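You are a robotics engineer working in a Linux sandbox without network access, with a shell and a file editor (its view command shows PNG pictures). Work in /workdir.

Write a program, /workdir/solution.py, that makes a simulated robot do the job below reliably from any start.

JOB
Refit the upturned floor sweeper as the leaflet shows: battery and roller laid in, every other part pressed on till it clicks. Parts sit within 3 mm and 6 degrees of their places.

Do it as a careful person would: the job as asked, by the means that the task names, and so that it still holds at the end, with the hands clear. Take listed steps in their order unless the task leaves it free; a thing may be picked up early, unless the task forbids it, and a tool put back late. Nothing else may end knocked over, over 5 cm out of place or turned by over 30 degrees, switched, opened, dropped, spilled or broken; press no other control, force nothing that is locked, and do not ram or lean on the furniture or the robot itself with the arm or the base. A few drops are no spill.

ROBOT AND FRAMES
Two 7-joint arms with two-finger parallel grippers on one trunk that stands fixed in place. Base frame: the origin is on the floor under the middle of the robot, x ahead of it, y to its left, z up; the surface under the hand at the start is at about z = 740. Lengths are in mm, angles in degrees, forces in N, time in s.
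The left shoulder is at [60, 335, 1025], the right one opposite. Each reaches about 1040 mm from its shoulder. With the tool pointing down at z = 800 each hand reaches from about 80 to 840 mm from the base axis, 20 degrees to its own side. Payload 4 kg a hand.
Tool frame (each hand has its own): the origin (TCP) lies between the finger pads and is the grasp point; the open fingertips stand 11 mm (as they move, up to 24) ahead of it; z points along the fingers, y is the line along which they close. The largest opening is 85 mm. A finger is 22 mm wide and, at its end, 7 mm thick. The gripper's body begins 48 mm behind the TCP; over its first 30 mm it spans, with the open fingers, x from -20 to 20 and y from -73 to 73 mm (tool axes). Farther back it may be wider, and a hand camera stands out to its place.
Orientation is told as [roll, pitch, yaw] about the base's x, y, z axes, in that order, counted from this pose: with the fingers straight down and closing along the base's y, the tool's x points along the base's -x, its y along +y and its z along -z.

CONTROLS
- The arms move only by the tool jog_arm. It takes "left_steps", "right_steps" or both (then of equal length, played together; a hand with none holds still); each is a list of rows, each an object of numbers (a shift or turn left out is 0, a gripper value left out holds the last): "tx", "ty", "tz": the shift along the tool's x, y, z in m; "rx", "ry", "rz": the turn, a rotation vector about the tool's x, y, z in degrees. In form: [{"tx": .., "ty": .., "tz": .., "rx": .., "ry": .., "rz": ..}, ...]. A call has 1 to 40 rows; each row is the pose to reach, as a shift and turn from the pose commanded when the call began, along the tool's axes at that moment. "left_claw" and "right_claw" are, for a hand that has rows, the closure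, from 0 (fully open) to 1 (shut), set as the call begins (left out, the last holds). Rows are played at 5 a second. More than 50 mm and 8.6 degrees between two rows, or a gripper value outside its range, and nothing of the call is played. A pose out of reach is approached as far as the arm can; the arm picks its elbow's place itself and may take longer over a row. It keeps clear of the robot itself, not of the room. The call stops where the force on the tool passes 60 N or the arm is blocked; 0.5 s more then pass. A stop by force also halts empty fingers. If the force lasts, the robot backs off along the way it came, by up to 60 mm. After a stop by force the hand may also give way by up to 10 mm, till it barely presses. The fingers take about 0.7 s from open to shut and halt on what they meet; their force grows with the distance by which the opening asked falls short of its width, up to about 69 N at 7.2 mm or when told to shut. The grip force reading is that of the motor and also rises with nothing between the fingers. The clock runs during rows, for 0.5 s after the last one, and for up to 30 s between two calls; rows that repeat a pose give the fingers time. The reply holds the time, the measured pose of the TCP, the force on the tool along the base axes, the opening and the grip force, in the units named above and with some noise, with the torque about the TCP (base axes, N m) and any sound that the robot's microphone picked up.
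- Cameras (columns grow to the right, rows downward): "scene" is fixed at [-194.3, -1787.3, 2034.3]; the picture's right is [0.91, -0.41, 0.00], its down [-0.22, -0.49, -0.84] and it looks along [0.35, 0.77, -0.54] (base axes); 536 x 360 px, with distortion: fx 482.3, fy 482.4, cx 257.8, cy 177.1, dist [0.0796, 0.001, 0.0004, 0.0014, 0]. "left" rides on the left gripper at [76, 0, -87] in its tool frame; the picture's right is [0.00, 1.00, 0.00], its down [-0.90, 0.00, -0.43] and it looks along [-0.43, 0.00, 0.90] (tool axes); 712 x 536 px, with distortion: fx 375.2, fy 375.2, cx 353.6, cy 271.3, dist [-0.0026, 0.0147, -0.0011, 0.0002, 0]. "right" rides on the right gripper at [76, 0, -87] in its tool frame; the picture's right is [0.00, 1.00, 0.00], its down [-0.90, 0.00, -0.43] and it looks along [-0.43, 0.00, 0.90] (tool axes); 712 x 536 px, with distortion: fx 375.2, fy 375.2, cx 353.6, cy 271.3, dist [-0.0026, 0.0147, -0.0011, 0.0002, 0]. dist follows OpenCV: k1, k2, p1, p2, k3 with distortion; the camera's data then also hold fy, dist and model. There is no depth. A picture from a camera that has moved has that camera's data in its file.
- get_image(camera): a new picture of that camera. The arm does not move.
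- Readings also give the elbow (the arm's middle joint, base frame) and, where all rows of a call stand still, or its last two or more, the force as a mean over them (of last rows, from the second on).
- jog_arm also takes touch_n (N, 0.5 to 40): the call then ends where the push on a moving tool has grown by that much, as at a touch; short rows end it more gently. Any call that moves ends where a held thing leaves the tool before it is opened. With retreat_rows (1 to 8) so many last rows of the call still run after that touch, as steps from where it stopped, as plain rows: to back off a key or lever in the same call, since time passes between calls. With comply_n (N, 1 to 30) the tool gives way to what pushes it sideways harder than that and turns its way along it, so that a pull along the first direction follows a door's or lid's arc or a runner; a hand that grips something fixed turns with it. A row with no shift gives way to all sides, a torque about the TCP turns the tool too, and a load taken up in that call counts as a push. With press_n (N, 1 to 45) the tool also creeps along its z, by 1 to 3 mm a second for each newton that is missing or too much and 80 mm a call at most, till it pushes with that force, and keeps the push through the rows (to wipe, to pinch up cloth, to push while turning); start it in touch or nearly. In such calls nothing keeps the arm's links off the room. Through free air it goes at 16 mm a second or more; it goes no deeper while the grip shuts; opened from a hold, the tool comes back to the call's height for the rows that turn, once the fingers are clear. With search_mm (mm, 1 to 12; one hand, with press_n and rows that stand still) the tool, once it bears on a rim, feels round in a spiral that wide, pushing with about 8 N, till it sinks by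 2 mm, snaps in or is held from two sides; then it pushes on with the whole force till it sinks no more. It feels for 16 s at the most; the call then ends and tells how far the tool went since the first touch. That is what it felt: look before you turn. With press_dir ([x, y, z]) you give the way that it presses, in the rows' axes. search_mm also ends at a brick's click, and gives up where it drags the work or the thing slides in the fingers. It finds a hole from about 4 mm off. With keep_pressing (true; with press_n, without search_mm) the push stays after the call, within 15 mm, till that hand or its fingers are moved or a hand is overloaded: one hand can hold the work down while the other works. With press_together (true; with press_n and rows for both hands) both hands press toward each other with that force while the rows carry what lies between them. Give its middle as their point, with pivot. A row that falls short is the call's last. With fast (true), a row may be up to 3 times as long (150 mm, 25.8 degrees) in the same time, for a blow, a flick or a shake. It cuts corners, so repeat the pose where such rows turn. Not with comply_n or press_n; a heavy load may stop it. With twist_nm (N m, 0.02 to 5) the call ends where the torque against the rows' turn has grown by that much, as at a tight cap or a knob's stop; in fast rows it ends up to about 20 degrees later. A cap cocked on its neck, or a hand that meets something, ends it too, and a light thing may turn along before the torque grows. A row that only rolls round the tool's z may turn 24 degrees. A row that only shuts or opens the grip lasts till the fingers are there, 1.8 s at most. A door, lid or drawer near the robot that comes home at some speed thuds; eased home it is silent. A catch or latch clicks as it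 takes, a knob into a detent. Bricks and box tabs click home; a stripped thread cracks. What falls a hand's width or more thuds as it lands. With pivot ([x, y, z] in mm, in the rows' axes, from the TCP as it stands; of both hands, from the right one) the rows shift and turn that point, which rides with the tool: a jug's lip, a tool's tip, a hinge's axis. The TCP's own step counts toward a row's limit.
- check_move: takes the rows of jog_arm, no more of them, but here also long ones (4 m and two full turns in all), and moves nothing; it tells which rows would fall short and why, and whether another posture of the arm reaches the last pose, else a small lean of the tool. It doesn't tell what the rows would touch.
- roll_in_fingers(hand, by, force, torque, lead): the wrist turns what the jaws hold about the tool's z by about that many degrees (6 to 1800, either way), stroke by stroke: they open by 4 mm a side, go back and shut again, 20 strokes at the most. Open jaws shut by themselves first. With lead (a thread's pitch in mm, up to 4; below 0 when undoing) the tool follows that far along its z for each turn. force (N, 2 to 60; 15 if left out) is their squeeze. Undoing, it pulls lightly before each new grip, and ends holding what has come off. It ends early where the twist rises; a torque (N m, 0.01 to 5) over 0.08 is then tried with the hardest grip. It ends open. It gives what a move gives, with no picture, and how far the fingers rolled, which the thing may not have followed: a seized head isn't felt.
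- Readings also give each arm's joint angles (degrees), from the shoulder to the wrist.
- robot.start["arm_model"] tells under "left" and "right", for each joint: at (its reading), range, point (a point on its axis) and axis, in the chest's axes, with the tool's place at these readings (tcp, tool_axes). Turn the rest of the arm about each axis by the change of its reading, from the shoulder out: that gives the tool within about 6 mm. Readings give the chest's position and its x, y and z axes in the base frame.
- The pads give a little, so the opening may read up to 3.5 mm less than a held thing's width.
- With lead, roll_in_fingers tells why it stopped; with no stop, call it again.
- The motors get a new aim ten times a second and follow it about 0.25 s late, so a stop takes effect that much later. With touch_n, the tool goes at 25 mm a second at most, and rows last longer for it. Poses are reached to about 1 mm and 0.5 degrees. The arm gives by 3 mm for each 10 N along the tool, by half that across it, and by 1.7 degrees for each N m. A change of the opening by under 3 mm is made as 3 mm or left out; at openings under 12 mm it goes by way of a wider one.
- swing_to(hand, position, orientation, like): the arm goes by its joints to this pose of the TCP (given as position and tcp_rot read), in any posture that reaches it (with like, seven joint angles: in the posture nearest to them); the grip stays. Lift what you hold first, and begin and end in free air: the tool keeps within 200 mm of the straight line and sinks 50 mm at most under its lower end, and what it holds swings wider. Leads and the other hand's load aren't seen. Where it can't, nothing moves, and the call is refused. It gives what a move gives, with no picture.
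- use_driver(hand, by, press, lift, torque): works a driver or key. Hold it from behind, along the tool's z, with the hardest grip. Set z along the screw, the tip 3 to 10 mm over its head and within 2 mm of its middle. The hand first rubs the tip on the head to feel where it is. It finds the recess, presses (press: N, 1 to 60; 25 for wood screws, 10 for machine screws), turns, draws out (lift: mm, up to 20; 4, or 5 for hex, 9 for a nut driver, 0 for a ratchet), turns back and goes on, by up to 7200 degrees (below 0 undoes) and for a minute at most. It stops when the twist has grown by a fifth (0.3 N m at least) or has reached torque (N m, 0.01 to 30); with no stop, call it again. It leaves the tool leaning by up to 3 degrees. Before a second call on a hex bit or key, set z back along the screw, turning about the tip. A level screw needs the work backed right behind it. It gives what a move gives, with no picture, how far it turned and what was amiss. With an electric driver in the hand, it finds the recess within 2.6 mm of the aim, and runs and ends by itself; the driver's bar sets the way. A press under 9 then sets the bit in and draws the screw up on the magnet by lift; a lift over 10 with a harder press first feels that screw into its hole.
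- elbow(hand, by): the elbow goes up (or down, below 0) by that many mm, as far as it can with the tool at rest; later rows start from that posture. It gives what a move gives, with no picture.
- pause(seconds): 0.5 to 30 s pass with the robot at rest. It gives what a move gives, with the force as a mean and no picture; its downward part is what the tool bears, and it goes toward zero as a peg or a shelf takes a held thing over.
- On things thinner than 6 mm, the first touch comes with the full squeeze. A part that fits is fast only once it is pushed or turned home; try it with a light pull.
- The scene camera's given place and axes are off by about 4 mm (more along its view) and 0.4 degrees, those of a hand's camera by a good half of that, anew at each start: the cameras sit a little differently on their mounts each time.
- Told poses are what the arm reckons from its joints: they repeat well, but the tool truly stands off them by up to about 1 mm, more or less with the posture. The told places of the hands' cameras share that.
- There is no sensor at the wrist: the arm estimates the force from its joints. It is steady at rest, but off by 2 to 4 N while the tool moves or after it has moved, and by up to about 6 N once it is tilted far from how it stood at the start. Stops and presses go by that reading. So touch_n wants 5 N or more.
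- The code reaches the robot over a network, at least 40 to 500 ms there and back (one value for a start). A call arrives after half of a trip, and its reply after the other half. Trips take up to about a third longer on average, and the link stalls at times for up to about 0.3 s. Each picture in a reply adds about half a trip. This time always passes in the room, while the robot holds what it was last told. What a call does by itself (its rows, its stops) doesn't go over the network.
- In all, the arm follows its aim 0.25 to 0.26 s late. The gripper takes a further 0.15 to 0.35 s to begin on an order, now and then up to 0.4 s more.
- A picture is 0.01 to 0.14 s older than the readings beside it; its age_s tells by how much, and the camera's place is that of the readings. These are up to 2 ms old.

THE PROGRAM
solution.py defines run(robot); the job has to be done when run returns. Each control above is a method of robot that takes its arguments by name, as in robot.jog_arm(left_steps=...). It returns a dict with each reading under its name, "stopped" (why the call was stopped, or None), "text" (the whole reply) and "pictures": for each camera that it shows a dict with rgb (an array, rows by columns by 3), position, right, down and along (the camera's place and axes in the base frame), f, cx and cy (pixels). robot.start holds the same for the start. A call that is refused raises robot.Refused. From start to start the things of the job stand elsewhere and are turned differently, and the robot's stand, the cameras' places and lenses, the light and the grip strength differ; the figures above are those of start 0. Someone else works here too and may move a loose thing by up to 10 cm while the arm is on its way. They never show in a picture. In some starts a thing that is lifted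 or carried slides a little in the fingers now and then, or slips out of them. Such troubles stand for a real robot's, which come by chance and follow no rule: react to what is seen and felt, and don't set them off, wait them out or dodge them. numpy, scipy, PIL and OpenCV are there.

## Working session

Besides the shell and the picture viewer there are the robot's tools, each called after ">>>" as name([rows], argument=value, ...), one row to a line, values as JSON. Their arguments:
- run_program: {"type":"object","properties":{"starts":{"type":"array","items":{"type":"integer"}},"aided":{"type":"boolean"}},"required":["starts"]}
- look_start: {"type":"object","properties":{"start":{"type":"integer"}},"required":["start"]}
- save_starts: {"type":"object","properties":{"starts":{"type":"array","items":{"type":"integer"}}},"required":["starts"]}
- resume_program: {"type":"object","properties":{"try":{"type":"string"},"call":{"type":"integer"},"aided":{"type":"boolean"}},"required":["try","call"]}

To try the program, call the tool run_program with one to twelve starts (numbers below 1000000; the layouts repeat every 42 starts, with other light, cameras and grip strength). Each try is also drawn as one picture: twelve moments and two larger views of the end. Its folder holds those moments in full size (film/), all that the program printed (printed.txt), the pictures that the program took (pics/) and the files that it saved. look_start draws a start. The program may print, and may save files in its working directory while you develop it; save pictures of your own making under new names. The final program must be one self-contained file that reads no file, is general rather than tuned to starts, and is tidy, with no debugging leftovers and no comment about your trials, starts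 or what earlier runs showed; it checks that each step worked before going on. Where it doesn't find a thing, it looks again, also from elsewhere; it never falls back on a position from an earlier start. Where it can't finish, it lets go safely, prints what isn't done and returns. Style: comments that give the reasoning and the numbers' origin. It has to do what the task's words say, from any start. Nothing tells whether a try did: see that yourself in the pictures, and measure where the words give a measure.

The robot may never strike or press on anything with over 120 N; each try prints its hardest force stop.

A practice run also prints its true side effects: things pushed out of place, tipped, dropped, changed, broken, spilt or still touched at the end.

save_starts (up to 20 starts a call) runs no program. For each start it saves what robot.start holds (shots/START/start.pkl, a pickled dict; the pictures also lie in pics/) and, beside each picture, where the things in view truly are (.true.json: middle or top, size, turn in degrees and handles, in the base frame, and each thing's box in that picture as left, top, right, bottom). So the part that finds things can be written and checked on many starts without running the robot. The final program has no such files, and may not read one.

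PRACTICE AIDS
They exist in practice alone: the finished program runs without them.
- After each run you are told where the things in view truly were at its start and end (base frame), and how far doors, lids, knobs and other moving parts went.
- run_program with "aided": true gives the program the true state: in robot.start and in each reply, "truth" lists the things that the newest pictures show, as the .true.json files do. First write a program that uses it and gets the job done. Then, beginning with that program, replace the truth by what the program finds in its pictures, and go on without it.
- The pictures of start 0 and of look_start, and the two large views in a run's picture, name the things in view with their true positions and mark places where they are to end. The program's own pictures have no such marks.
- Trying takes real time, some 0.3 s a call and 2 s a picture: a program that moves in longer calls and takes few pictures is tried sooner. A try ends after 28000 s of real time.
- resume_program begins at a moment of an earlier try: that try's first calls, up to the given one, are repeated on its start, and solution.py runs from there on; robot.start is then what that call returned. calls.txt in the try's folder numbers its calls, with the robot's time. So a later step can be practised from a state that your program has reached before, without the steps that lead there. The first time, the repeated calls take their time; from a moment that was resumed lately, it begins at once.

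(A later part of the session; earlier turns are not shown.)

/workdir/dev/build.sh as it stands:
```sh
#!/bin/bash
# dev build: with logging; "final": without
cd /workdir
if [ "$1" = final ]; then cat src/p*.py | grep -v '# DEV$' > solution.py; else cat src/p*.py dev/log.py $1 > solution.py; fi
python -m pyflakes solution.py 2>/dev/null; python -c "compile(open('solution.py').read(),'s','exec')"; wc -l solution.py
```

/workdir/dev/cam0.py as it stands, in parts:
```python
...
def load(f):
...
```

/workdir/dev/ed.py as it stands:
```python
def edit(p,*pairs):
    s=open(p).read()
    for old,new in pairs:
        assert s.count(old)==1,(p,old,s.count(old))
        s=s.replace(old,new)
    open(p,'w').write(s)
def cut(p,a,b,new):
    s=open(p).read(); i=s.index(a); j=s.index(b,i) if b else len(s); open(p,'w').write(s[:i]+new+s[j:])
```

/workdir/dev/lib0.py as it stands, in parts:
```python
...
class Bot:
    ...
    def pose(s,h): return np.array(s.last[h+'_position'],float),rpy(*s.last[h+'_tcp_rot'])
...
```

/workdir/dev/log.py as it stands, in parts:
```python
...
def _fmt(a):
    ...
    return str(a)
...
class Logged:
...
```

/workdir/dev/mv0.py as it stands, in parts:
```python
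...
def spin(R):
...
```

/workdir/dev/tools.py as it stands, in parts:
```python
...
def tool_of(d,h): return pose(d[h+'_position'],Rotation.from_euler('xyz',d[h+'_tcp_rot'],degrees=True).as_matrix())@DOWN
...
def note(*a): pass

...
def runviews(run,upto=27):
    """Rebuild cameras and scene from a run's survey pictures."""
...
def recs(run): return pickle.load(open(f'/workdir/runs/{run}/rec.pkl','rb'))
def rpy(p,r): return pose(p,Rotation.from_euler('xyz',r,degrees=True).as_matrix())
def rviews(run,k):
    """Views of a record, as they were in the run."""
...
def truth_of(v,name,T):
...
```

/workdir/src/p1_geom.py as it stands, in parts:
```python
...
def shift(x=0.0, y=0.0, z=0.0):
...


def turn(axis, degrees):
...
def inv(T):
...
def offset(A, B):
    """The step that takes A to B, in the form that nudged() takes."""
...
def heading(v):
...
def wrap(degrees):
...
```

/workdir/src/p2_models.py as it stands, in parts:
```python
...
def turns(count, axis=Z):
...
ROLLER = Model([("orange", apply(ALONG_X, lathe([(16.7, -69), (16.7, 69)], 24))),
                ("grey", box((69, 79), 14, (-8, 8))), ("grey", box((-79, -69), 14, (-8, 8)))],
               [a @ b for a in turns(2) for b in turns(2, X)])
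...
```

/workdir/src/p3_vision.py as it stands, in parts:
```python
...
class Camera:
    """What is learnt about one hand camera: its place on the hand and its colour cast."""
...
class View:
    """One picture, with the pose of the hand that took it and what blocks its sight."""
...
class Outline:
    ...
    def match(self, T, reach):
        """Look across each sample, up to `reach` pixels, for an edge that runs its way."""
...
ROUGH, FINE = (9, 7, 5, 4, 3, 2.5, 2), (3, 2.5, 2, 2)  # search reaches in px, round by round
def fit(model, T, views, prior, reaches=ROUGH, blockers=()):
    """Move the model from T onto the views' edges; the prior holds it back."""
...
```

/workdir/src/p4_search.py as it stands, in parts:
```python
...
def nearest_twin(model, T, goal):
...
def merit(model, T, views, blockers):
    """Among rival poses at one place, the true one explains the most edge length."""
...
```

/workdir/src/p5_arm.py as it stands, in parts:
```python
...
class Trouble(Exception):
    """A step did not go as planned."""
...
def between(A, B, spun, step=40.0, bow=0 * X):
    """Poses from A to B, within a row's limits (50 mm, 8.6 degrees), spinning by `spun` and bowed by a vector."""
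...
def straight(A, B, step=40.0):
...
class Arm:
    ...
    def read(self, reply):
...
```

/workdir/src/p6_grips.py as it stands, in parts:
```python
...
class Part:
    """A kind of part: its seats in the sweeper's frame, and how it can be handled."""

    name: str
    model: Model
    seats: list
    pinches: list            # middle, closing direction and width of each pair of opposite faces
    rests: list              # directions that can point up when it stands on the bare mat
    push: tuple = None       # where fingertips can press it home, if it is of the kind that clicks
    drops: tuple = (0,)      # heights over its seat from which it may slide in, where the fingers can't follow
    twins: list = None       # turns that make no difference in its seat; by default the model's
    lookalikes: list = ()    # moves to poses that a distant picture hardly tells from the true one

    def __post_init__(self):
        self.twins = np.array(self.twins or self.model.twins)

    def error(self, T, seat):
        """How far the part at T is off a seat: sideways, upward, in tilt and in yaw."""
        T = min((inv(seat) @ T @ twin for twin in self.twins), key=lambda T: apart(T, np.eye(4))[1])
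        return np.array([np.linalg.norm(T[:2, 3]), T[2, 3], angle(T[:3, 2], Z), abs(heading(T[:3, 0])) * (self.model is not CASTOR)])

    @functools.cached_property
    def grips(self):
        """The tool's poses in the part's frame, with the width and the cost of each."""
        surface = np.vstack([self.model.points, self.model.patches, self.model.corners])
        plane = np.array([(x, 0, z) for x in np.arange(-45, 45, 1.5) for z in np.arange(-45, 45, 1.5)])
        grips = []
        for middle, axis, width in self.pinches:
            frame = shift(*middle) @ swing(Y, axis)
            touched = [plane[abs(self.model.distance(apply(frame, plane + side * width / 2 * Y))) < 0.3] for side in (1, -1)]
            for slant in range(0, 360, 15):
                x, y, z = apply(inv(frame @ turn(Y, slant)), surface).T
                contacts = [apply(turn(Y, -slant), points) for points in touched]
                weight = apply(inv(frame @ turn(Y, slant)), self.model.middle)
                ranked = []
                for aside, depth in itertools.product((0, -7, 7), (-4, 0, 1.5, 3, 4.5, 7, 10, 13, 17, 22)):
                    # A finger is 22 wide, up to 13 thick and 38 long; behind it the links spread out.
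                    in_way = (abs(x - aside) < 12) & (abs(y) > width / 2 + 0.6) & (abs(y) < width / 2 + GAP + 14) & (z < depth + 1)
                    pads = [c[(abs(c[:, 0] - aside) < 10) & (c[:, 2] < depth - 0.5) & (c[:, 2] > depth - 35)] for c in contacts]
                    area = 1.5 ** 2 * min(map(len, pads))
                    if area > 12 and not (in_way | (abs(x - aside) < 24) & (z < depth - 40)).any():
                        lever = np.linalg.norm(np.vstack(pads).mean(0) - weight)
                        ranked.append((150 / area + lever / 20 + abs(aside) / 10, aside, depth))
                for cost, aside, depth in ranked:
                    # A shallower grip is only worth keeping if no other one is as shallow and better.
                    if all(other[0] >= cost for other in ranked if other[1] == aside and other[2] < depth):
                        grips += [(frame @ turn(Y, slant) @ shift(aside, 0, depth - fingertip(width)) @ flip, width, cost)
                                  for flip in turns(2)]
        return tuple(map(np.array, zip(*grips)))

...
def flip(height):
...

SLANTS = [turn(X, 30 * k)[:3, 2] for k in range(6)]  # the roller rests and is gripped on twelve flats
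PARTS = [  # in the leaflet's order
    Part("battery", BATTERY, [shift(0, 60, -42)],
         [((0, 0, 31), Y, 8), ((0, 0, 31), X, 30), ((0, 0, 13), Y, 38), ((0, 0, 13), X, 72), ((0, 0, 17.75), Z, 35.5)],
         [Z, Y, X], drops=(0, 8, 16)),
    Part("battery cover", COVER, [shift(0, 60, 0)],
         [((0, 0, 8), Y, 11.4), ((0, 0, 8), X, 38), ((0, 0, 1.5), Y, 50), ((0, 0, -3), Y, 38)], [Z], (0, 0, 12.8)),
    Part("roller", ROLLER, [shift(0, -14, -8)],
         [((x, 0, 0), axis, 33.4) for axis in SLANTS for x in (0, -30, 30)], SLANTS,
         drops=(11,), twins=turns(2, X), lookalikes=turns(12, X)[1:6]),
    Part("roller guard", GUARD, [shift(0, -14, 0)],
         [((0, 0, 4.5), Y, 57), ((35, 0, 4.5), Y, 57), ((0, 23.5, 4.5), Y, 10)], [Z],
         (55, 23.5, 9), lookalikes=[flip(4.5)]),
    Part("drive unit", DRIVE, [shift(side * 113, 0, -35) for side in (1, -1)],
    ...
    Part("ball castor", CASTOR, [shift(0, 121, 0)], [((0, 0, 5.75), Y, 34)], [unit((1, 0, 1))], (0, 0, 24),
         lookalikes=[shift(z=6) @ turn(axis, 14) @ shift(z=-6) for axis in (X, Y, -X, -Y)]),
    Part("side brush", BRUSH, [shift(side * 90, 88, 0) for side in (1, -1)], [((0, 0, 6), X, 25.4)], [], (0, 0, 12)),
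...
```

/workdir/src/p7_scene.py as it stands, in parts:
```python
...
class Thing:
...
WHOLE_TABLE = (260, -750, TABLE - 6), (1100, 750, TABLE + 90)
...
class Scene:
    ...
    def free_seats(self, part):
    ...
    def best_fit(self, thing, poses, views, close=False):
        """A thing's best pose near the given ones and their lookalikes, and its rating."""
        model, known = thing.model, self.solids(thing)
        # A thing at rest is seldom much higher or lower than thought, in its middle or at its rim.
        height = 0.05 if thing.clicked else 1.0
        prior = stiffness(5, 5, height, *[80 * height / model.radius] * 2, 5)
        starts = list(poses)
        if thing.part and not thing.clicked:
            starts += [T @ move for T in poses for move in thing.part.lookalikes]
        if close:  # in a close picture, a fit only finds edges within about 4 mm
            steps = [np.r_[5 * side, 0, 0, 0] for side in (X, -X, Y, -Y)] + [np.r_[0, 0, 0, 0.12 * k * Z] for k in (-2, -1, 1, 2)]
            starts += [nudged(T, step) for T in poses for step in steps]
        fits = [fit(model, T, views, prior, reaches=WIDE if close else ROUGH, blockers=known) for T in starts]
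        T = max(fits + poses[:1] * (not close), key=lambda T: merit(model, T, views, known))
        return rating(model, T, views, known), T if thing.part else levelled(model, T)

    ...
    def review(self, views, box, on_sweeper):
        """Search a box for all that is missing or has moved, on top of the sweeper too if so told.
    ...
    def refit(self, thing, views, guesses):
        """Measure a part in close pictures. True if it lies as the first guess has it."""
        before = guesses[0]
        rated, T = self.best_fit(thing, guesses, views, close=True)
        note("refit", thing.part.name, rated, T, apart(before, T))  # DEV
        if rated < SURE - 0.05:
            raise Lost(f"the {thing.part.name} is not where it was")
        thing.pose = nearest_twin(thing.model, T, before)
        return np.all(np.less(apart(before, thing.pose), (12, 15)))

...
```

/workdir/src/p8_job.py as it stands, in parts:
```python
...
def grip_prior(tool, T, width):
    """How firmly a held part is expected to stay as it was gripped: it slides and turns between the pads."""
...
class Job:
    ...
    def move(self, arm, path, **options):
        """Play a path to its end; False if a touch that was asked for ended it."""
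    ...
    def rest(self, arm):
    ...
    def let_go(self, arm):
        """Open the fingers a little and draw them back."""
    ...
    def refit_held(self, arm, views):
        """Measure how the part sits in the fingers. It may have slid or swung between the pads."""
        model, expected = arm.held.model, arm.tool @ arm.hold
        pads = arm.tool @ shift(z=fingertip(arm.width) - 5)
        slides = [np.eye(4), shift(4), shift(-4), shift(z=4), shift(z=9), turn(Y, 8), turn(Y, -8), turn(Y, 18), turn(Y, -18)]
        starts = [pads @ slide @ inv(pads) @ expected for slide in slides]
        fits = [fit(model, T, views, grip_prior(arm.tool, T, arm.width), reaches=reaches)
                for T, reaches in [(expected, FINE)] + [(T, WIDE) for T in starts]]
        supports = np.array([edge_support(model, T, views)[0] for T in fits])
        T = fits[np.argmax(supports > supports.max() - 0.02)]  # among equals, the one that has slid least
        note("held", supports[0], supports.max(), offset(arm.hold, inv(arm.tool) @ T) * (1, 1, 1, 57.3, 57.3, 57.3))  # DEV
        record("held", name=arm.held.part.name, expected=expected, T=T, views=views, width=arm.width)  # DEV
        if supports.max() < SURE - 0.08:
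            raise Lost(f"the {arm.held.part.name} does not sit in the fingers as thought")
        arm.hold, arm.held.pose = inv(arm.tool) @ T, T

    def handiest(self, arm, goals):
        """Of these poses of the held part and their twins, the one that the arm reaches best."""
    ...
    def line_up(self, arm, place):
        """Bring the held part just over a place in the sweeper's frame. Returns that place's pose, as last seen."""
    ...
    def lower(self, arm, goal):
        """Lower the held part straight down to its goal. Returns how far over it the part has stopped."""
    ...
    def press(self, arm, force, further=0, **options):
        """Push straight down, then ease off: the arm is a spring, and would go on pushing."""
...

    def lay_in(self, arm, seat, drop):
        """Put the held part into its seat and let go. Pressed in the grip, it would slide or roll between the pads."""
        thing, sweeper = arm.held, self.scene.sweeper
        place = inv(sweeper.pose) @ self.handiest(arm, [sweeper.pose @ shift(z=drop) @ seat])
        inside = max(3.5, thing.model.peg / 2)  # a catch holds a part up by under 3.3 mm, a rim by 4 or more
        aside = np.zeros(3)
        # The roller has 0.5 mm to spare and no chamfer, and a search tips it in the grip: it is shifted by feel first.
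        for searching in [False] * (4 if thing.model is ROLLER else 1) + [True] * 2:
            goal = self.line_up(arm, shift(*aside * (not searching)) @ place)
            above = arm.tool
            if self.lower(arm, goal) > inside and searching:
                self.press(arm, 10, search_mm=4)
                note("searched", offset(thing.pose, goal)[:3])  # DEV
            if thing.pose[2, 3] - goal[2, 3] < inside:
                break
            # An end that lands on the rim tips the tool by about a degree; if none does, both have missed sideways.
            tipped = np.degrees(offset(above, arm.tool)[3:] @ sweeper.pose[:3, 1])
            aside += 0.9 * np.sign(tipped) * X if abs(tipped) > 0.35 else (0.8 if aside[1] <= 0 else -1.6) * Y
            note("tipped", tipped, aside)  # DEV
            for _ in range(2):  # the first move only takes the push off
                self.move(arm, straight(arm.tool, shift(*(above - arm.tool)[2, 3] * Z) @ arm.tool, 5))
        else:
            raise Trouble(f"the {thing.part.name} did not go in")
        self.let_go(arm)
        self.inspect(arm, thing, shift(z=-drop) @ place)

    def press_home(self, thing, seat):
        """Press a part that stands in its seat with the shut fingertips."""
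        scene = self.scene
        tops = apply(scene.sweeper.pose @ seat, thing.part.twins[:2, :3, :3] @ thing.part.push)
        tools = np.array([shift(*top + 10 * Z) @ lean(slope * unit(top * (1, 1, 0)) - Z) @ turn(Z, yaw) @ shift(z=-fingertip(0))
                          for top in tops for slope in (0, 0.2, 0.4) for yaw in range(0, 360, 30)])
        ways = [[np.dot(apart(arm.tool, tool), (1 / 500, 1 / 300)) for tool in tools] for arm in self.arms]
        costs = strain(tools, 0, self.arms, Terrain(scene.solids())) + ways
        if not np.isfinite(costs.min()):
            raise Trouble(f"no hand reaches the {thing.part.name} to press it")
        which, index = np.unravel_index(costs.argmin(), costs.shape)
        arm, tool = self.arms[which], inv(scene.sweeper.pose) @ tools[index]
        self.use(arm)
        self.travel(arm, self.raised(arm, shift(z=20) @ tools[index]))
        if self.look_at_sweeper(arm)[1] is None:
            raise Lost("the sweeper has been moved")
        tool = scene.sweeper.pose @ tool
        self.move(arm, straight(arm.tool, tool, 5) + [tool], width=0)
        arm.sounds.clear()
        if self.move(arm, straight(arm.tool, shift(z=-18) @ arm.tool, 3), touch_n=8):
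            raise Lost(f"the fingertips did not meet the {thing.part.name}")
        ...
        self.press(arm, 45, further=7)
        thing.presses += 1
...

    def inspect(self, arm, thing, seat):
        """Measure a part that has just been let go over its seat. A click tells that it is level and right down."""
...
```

View /workdir/tmp/a.png

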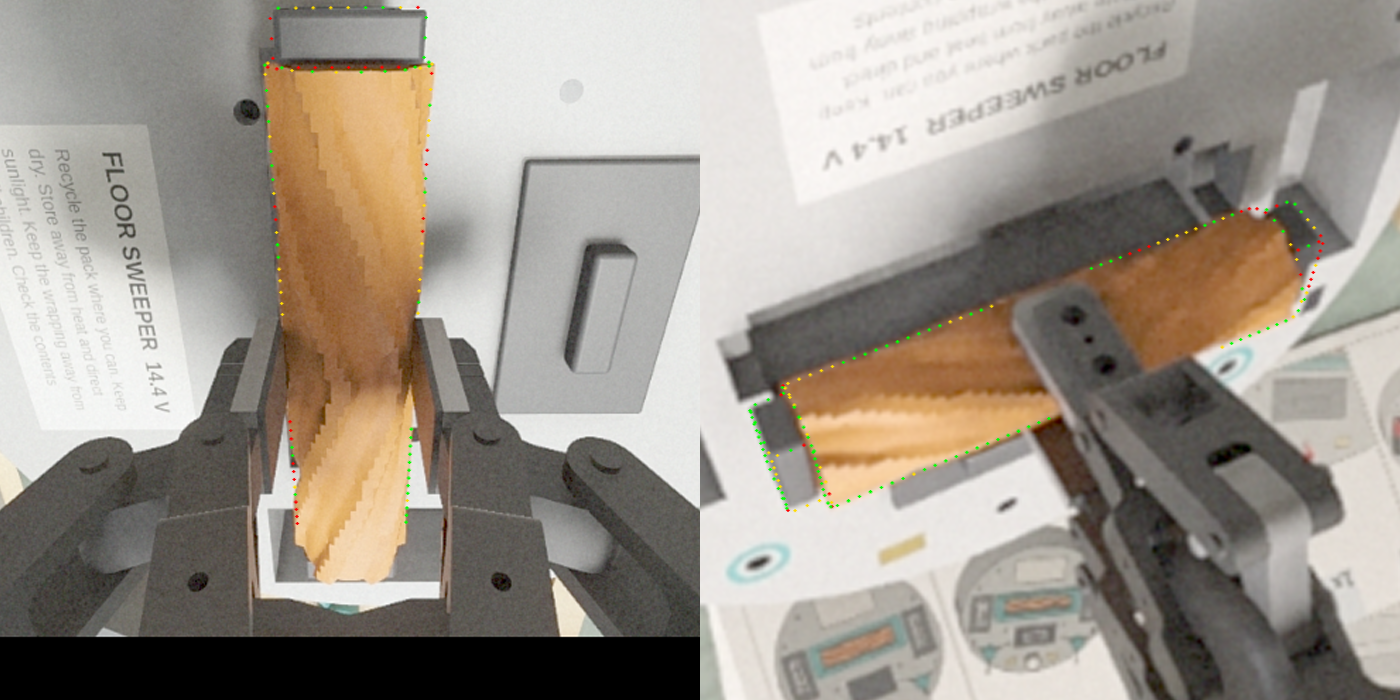

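```bash
cd /workdir && python - <<'EOF'
exec(open('dev/ed.py').read())
P='src/p8_job.py'
cut(P,'    def lay_in(','    def press_home(','''    def corner_in(self, arm, seat):
        """Start the roller in its trough, which leaves its end blocks only 0.5 mm all round and has no chamfer.

        Tipped both ways, it enters with one corner and 1.3 mm more to spare. That corner is pushed
        against the end wall, then the whole edge against the side wall, and the walls guide the rest.
        """
        corner = np.array([-79, -14, -8])
        level = shift(*seat[:3, 3]) @ turn(Z, heading(seat[:3, 0])) @ shift(z=16)  # its blocks' feet level with the rim
        path = [arm.tool]
        for x, y, z, pitch, roll in ((1.3, 1.3, 3, 2.5, 8), (1.3, 1.3, -2.3, 2.5, 8), (-1.3, 1.3, -2.3, 2.5, 8), (-1.3, 1.3, -2.3, 0, 8),
                                     (-0.5, -1.3, -2.3, 0, 8), (-0.5, -1.3, -2.8, 0, 0), (0, 0, -2.8, 0, 0)):
            tipped = level @ shift(*corner + (x, y, z)) @ turn(Y, -pitch) @ turn(X, roll) @ shift(*-corner) @ inv(level)
            tool = tipped @ shift(*(level - seat)[:3, 3]) @ seat @ inv(arm.hold)
            path += between(path[-1], tool, wrap(spin(tool) - spin(path[-1])), 3)[:-1] + [tool] * 3
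        self.move(arm, path[1:])

    def lay_in(self, arm, seat, drop):
        """Put the held part into its seat and let go. Pressed in the grip, it would slide or roll between the pads."""
        thing, sweeper = arm.held, self.scene.sweeper
        place = inv(sweeper.pose) @ self.handiest(arm, [sweeper.pose @ shift(z=drop) @ seat])
        inside = max(3.5, thing.model.peg / 2)  # a catch holds a part up by under 3.3 mm, a rim by 4 or more
        for attempt in range(3):
            goal = self.line_up(arm, place)
            above = arm.tool
            if thing.model is ROLLER:
                self.corner_in(arm, shift(z=-drop) @ goal)
            if self.lower(arm, goal) > inside and attempt and thing.model is not ROLLER:
                self.press(arm, 10, search_mm=4)
                note("searched", offset(thing.pose, goal)[:3])  # DEV
            if thing.pose[2, 3] - goal[2, 3] < inside:
                break
            for _ in range(2):  # the first move only takes the push off
                self.move(arm, straight(arm.tool, shift(*(above - arm.tool)[2, 3] * Z) @ arm.tool, 5))
        else:
            raise Trouble(f"the {thing.part.name} did not go in")
        self.let_go(arm)
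        self.inspect(arm, thing, shift(z=-drop) @ place)

''')
EOF
cat > dev/mkx.py <<'EOF'
# usage: mkx.py RUN CALL SEATED body.py -> tmp/x.py with a rebuilt job state (practice experiments only)
exec(open('/workdir/dev/tools.py').read())
import base64,re,os
run,call,seated=sys.argv[1],int(sys.argv[2]),int(sys.argv[3])
cache=f'/workdir/tmp/state_{run}.pkl'
if not os.path.exists(cache):
    V,sc,tr,sv=runviews(run); sc.review(sv,WHOLE_TABLE,False)
    pickle.dump(([t.pose for t in sc.things],[np.float32(m) for m in sc.mat],[vars(v.camera) for v in sv[:2]]),open(cache,'wb'))
poses,mat,cams=pickle.load(open(cache,'rb'))
st=pickle.load(open(f'/workdir/runs/{run}/start.pkl','rb'))
start={k:v for k,v in st.items() if k not in('pictures','truth','text')}
start['pictures']={h:{k:v for k,v in p.items() if k!='rgb'} for h,p in st['pictures'].items()}
held=[(k['name'],inv(k['views'][0]['tool'])@k['T']) for kind,n,k in recs(run) if kind=='held' and n<=call][-1:]
mat=(np.int16(mat[0][::3]),np.int16(mat[1][::3]))
import zlib
blob=base64.b64encode(zlib.compress(pickle.dumps((poses,mat,cams,start,held)))).decode()
open('/workdir/tmp/x.py','w').write(f'''
import base64,zlib
def resumed(robot):
    poses,mat,cams,start,held=pickle.loads(zlib.decompress(base64.b64decode("{blob}")))
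    now=robot.start; robot=Logged(robot); robot.start=start; job=Job(robot)
    for arm,c in zip(job.arms,cams): vars(arm.camera).update(c); arm.read({{**start,**now}}); arm.aim=arm.tool; arm.sounds.clear()
    sc=job.scene; sc.mat=(np.float64(mat[0]),np.float64(mat[1]))
    for t,T in zip(sc.things,poses): t.pose=T
    for t in sc.parts[:{seated}]: t.seat=sc.free_seats(t.part)[0]; t.clicked=True
    for arm in job.arms:
        if arm.width<80 and held: arm.held,arm.hold=sc.parts[{seated}],held[0][1]; arm.held.pose=arm.tool@arm.hold
    return job
'''+open(sys.argv[4]).read())
EOF
cat > dev/x5.py <<'EOF'
def run(robot):
    job=resumed(robot); arm=[a for a in job.arms if a.held][0]; thing=arm.held; sw=job.scene.sweeper
    place=inv(sw.pose)@job.handiest(arm,[sw.pose@shift(z=11)@thing.part.seats[0]])
    for dx,dy,dyaw in ((0,0,0),(1.2,0,0),(-1.2,0,0),(0,1.2,0),(0,-1.2,0),(1,1,0),(-1,-1,0),(0,0,0.7),(0,0,-0.7)):
        goal=job.line_up(arm,shift(dx,dy)@place@turn(Z,dyaw)); above=arm.tool
        job.corner_in(arm,shift(z=-11)@goal); F=arm.force
        d=job.lower(arm,goal)
        print(dx,dy,dyaw,'down',round(d,1),'F',F,arm.force,_fmt(sw.pose),_fmt(inv(arm.tool)@thing.pose))
        for _ in range(2): job.move(arm, straight(arm.tool, shift(*(above - arm.tool)[2, 3] * Z) @ arm.tool, 5))
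EOF
sed -i 's/^        path = \[arm.tool\]$/        path = [arm.tool]/' src/p8_job.py; OMP_NUM_THREADS=2 python dev/mkx.py 019_start56 104 2 dev/x5.py && dev/build.sh tmp/x.py
```

```text
1899 solution.py
```

>>> resume_program(try="019_start56", call=104, aided=true)

```text
start 56: the program ran to its end; ended at 369 s after 78 calls; force stops 0; side effects: sweeper roller is still touched; picture: runs/020_start56/film.png
truly, at the start (base frame, mm): floor sweeper middle [593.0, 102.0, 775.0], turned -88.0 degrees; battery pack middle [675.0, 386.0, 776.0], turned -88.0 degrees; brush roller middle [508.0, 593.0, 757.0], turned -171.0 degrees; battery cover middle [682.0, -130.0, 761.0], turned -90.0 degrees; roller guard middle [543.0, -281.0, 757.0], turned 152.0 degrees; drive unit middle [451.0, 324.0, 779.0], turned -129.0 degrees; side brush middle [583.0, 382.0, 759.0], turned -88.0 degrees; drive unit middle [464.0, -132.0, 779.0], turned -25.0 degrees; side brush middle [591.0, -130.0, 759.0], turned -90.0 degrees; ball castor middle [668.0, 483.0, 763.0], turned -88.0 degrees; roller board middle [571.0, 417.0, 749.0], turned -88.0 degrees; guard board middle [580.0, -170.0, 749.0], turned -90.0 degrees
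truly, at the end (base frame, mm): floor sweeper middle [590.0, 102.0, 775.0], turned -88.0 degrees; brush roller middle [576.0, 101.0, 829.0], turned -87.0 degrees; battery cover middle [650.0, 104.0, 814.0], turned -88.0 degrees; roller guard middle [543.0, -281.0, 757.0], turned 152.0 degrees; drive unit middle [451.0, 324.0, 779.0], turned -130.0 degrees; side brush middle [583.0, 382.0, 759.0], turned -88.0 degrees; drive unit middle [464.0, -132.0, 779.0], turned -26.0 degrees; side brush middle [591.0, -130.0, 759.0], turned -90.0 degrees; ball castor middle [668.0, 483.0, 763.0], turned -88.0 degrees; guard board middle [580.0, -170.0, 749.0], turned -90.0 degrees; sweeper leaflet middle [890.0, 197.0, 873.0], turned -96.0 degrees; roller board middle [571.0, 417.0, 749.0], turned -88.0 degrees
0 0 0 down 0.4 F [ 0.3  0.1 -0.8] [-0.3  0.5  0.3] <[592.2, 101.1, 810.0] [0.0, 0.0, -88.3]> <[0.3, 0.2, 20.5] [-0.5, -0.6, -179.9]>
1.2 0 0 down 0.9 F [ 0.8  2.2 -0.2] [0.3 1.9 1.8] <[591.9, 101.4, 810.0] [0.0, 0.0, -88.2]> <[0.3, -0.1, 19.9] [-1.1, -1.0, -179.7]>
-1.2 0 0 down 1.7 F [-0.9 -2.3  0.3] [-0.7 -1.4  2.9] <[591.3, 101.0, 810.0] [0.0, 0.0, -88.2]> <[0.3, -0.0, 20.1] [-3.9, -0.9, -179.7]>
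0 1.2 0 down 1.7 F [-1.7 -1.  -2.2] [-2.8  0.2 -0.2] <[591.3, 101.4, 810.0] [0.0, 0.0, -88.1]> <[0.3, -0.0, 20.5] [-4.3, -0.8, -179.8]>
0 -1.2 0 down 1.0 F [ 2.5 -0.6 -0.2] [1.3 0.2 2.6] <[591.0, 101.3, 810.0] [0.0, 0.0, -88.1]> <[0.2, -0.0, 20.3] [-3.3, -0.4, -179.8]>
1 1 0 down 1.8 F [-2.7  0.7 -1.1] [-2.3  1.3  0.8] <[590.4, 101.0, 810.0] [0.0, 0.0, -88.0]> <[0.3, -0.1, 20.4] [-4.0, -0.7, -179.7]>
-1 -1 0 down 1.8 F [ 0.  -2.1 -0.1] [-1.2 -1.7  3.4] <[590.5, 100.9, 810.0] [0.0, 0.0, -88.0]> <[0.3, -0.0, 20.3] [-4.2, -1.0, -179.7]>
0 0 0.7 down 1.7 F [-0.3 -2.5  0.1] [-2.3 -0.8  3.8] <[590.0, 101.4, 810.0] [0.0, 0.0, -88.0]> <[0.2, -0.2, 20.4] [-4.5, -0.6, -179.7]>
0 0 -0.7 down 1.2 F [-1.3 -0.1 -0.1] [-0.4 -1.7  1.6] <[589.8, 101.3, 810.0] [0.0, 0.0, -88.1]> <[0.2, -0.0, 20.8] [-3.4, -0.8, -179.8]>
```

```bash
cd /workdir && python - <<'EOF'
exec(open('dev/ed.py').read())
P='src/p6_grips.py'
edit(P,("""    lookalikes: list = ()    # moves to poses that a distant picture hardly tells from the true one

    def __post_init__(self):
        self.twins = np.array(self.twins or self.model.twins)
""","""    mixups: list = ()        # moves to poses that a picture hardly tells from the true one

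    def __post_init__(self):
        self.twins = np.array(self.twins or self.model.twins)

    def lookalikes(self, T):
        if self.model is ROLLER:  # it rests on one of its twelve flats, or between two chocks on a corner
            T = T @ turn(X, -heading(T[2, 2:0:-1]))
        return [T @ move for move in self.mixups]
"""),
("lookalikes=turns(12, X)[1:6]","mixups=turns(24, X)[:12]"),("lookalikes=[flip(4.5)]","mixups=[flip(4.5)]"),("lookalikes=[shift(z=6)","mixups=[shift(z=6)"),
("(-4, 0, 1.5, 3,","(-4, -2, 0, 1.5, 3,"),
("""SLANTS = [turn(X, 30 * k)[:3, 2] for k in range(6)]  # the roller rests and is gripped on twelve flats
""","""FLATS, CORNERS = ([turn(X, first + 30 * k)[:3, 2] for k in range(6)] for first in (0, 15))  # round the roller
"""),
("""[((x, 0, 0), axis, 33.4) for axis in SLANTS for x in (0, -30, 30)], SLANTS,""",
"""[((x, 0, 0), axis, 33.4) for axis in FLATS for x in (0, -30, 30)] + [((0, 0, 0), axis, 33.4, 4) for axis in CORNERS], FLATS,"""),
("    pinches: list            # middle, closing direction and width of each pair of opposite faces\n","    pinches: list            # middle, closing direction and width of pairs of opposite faces; a cost, if it is a poor pair\n"),
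("        for middle, axis, width in self.pinches:","        for middle, axis, width, *poor in self.pinches:"),
("ranked.append((150 / area + lever / 20 + abs(aside) / 10, aside, depth))","ranked.append((150 / area + lever / 20 + abs(aside) / 10 + sum(poor), aside, depth))"))
edit('src/p7_scene.py',("starts += [T @ move for T in poses for move in thing.part.lookalikes]","starts += [other for T in poses for other in thing.part.lookalikes(T)]"),
("(12, 15)))","(12, 12)))"))
edit('src/p8_job.py',("""        note("held", supports[0]""","""        if model is ROLLER:  # only its end blocks show its roll, so a change has to explain 20 px more of their edges
            fits = [fit(model, other, views, grip_prior(arm.tool, other, arm.width), FINE) for other in arm.held.part.lookalikes(T)]
            T = max([T] + fits, key=lambda other: merit(model, other, views, []) + 20 * (other is T))
            T = nearest_twin(model, T, expected)
        note("held", supports[0]"""))
EOF
cat > dev/t44.py <<'EOF'
# roller roll: before the pick and in the hand
exec(open('/workdir/dev/tools.py').read())
import re
class A: pass
part=PARTS[2]
def rl(T): return round(wrap(2*heading(T[2,2:0:-1]))/2)
for d in sorted(glob.glob('/workdir/runs/01[689]*'))[int(sys.argv[1])::2]:
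    run=d.split('/')[-1]
    try: R=recs(run)
    except Exception: continue
    out=[]
    L=open(d+'/log.txt').read().splitlines(); n=0
    held=[(n,k) for kind,n,k in R if kind=='held' and k.get('name')=='roller']
    if not held: continue
    st=pickle.load(open(f'{d}/start.pkl','rb')); cams={}
    for kind,n,k in R:
        for v in k.get('views',[]):
            side=pickle.load(open(f'{d}/v{v["n"]}.pkl','rb'))[0]
            if side not in cams: c=cams[side]=Camera(st['pictures'][side],tool_of(st,side)); c.error=v['error']; c.white=v['white']
        if len(cams)==2: break
    for i,l in enumerate(L):
        m=re.match(r'(\d+) get_image',l)
        if m: n=int(m[1])
        if l.startswith('# refit roller 0') and L[i-1].startswith(f'{n} get'):
            side,p,tr=pickle.load(open(f'{d}/v{n}.pkl','rb')); tr=[t for t in tr if t['name']=='brush roller'][0]
            v=[float(x) for x in re.findall(r'-?\d+\.?\d*',l)]; T=rpy(v[1:4],v[4:7])
            sc=Scene(); th=sc.parts[2]; th.pose=T
            r,F=sc.best_fit(th,[T@turn(X,11)],[View(p,cams[side],85)],close=True)
            out.append(f"{n}: {rl(F)}/{tr['tilt']}")
    for n,k in held[:2]:
        V=rviews(run,k); arm=A(); arm.tool=V[0].tool; arm.width=k['width']; arm.hold=inv(arm.tool)@k['expected']; arm.held=Thing(ROLLER,part)
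        res=[]
        for e in (0,18,-30):
            arm.hold=inv(arm.tool)@k['expected']@turn(X,e); Job.refit_held(None,arm,V); res.append(rl(arm.held.pose))
        out.append(f"[h{n}: {res}/{truth_of(V[0],'roller',k['T'])['tilt']}]")
    print(run,' '.join(out),flush=True)
EOF
(OMP_NUM_THREADS=1 python dev/t44.py 0 > tmp/o1.txt 2>&1 &  OMP_NUM_THREADS=1 python dev/t44.py 1 > tmp/o2.txt 2>&1; wait); cat tmp/o1.txt tmp/o2.txt
```

```text
016_start0 69: 0/0 [h76: [-2, -2, -2]/1]
016_start10 83: 0/0 [h90: [-3, -3, -3]/3] [h93: [0, 0, 0]/1]
016_start3 71: 1/15 [h79: [2, 2, 2]/3]
018_start56 77: 62/120 87: 30/150 127: 7/173 179: 89/90 189: -30/30 199: -31/30 [h95: [-3, 0, -3]/179] [h98: [-1, -1, -1]/178]
018_start71 109: -90/90 119: 31/30 [h126: [2, 2, 2]/2] [h129: [-2, -2, -1]/4]
019_start46 77: -1/180 [h85: [-19, -19, -23]/161]
019_start49 79: 0/0 [h86: [1, 1, 48]/0]
019_start51 76: 0/0 [h83: [0, -1, 0]/1]
019_start56 86: 62/120 96: 30/150 [h103: [-1, 58, 58]/180] [h109: [1, 57, 1]/180]
016_start1 70: 0/0 [h78: [-2, -2, -2]/1] [h81: [-1, -1, -31]/1]
016_start2 72: 31/30 [h80: [0, 1, 1]/2]
Traceback (most recent call last):
  File "/workdir/dev/t44.py", line 25, in <module>
    side,p,tr=pickle.load(open(f'{d}/v{n}.pkl','rb')); tr=[t for t in tr if t['name']=='brush roller'][0]
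                                                          ~~~~~~~~~~~~~~~~~~~~~~~~~~~~~~~~~~~~~~~~~~~~^^^
IndexError: list index out of range
```

```bash
cd /workdir && ls && ls src dev && wc -l src/* && cat dev/build.sh
```

```text
dev
pics
runs
shots
solution.py
src
start0
tmp
dev:
build.sh
cam0.py
ed.py
kin0.py
lib0.py
log.py
mkx.py
mont.py
moved.py
mv0.py
sh.sh
side.py
sum.py
t1.py
t10.py
t11.py
t12.py
t13.py
t14.py
t15.py
t16.py
t17.py
t18.py
t19.py
t2.py
t20.py
t21.py
t22.py
t23.py
t24.py
t25.py
t26.py
t27.py
t28.py
t29.py
t3.py
t30.py
t31.py
t32.py
t33.py
t34.py
t35.py
t36.py
t37.py
t38.py
t39.py
t4.py
t40.py
t41.py
t42.py
t43.py
t44.py
t5.py
t6.py
t7.py
t8.py
t9.py
tab.py
tab2.py
tools.py
x1.py
x2.py
x3.py
x4.py
x5.py

src:
p0_head.py
p1_geom.py
p2_models.py
p3_vision.py
p4_search.py
p5_arm.py
p6_grips.py
p7_scene.py
p8_job.py
   11 src/p0_head.py
  182 src/p1_geom.py
  123 src/p2_models.py
  251 src/p3_vision.py
  296 src/p4_search.py
  147 src/p5_arm.py
  190 src/p6_grips.py
  169 src/p7_scene.py
  478 src/p8_job.py
 1847 total
#!/bin/bash
# dev build: with logging; "final": without
cd /workdir
if [ "$1" = final ]; then cat src/p*.py | grep -v '# DEV$' > solution.py; else cat src/p*.py dev/log.py $1 > solution.py; fi
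python -m pyflakes solution.py 2>/dev/null; python -c "compile(open('solution.py').read(),'s','exec')"; wc -l solution.py
```

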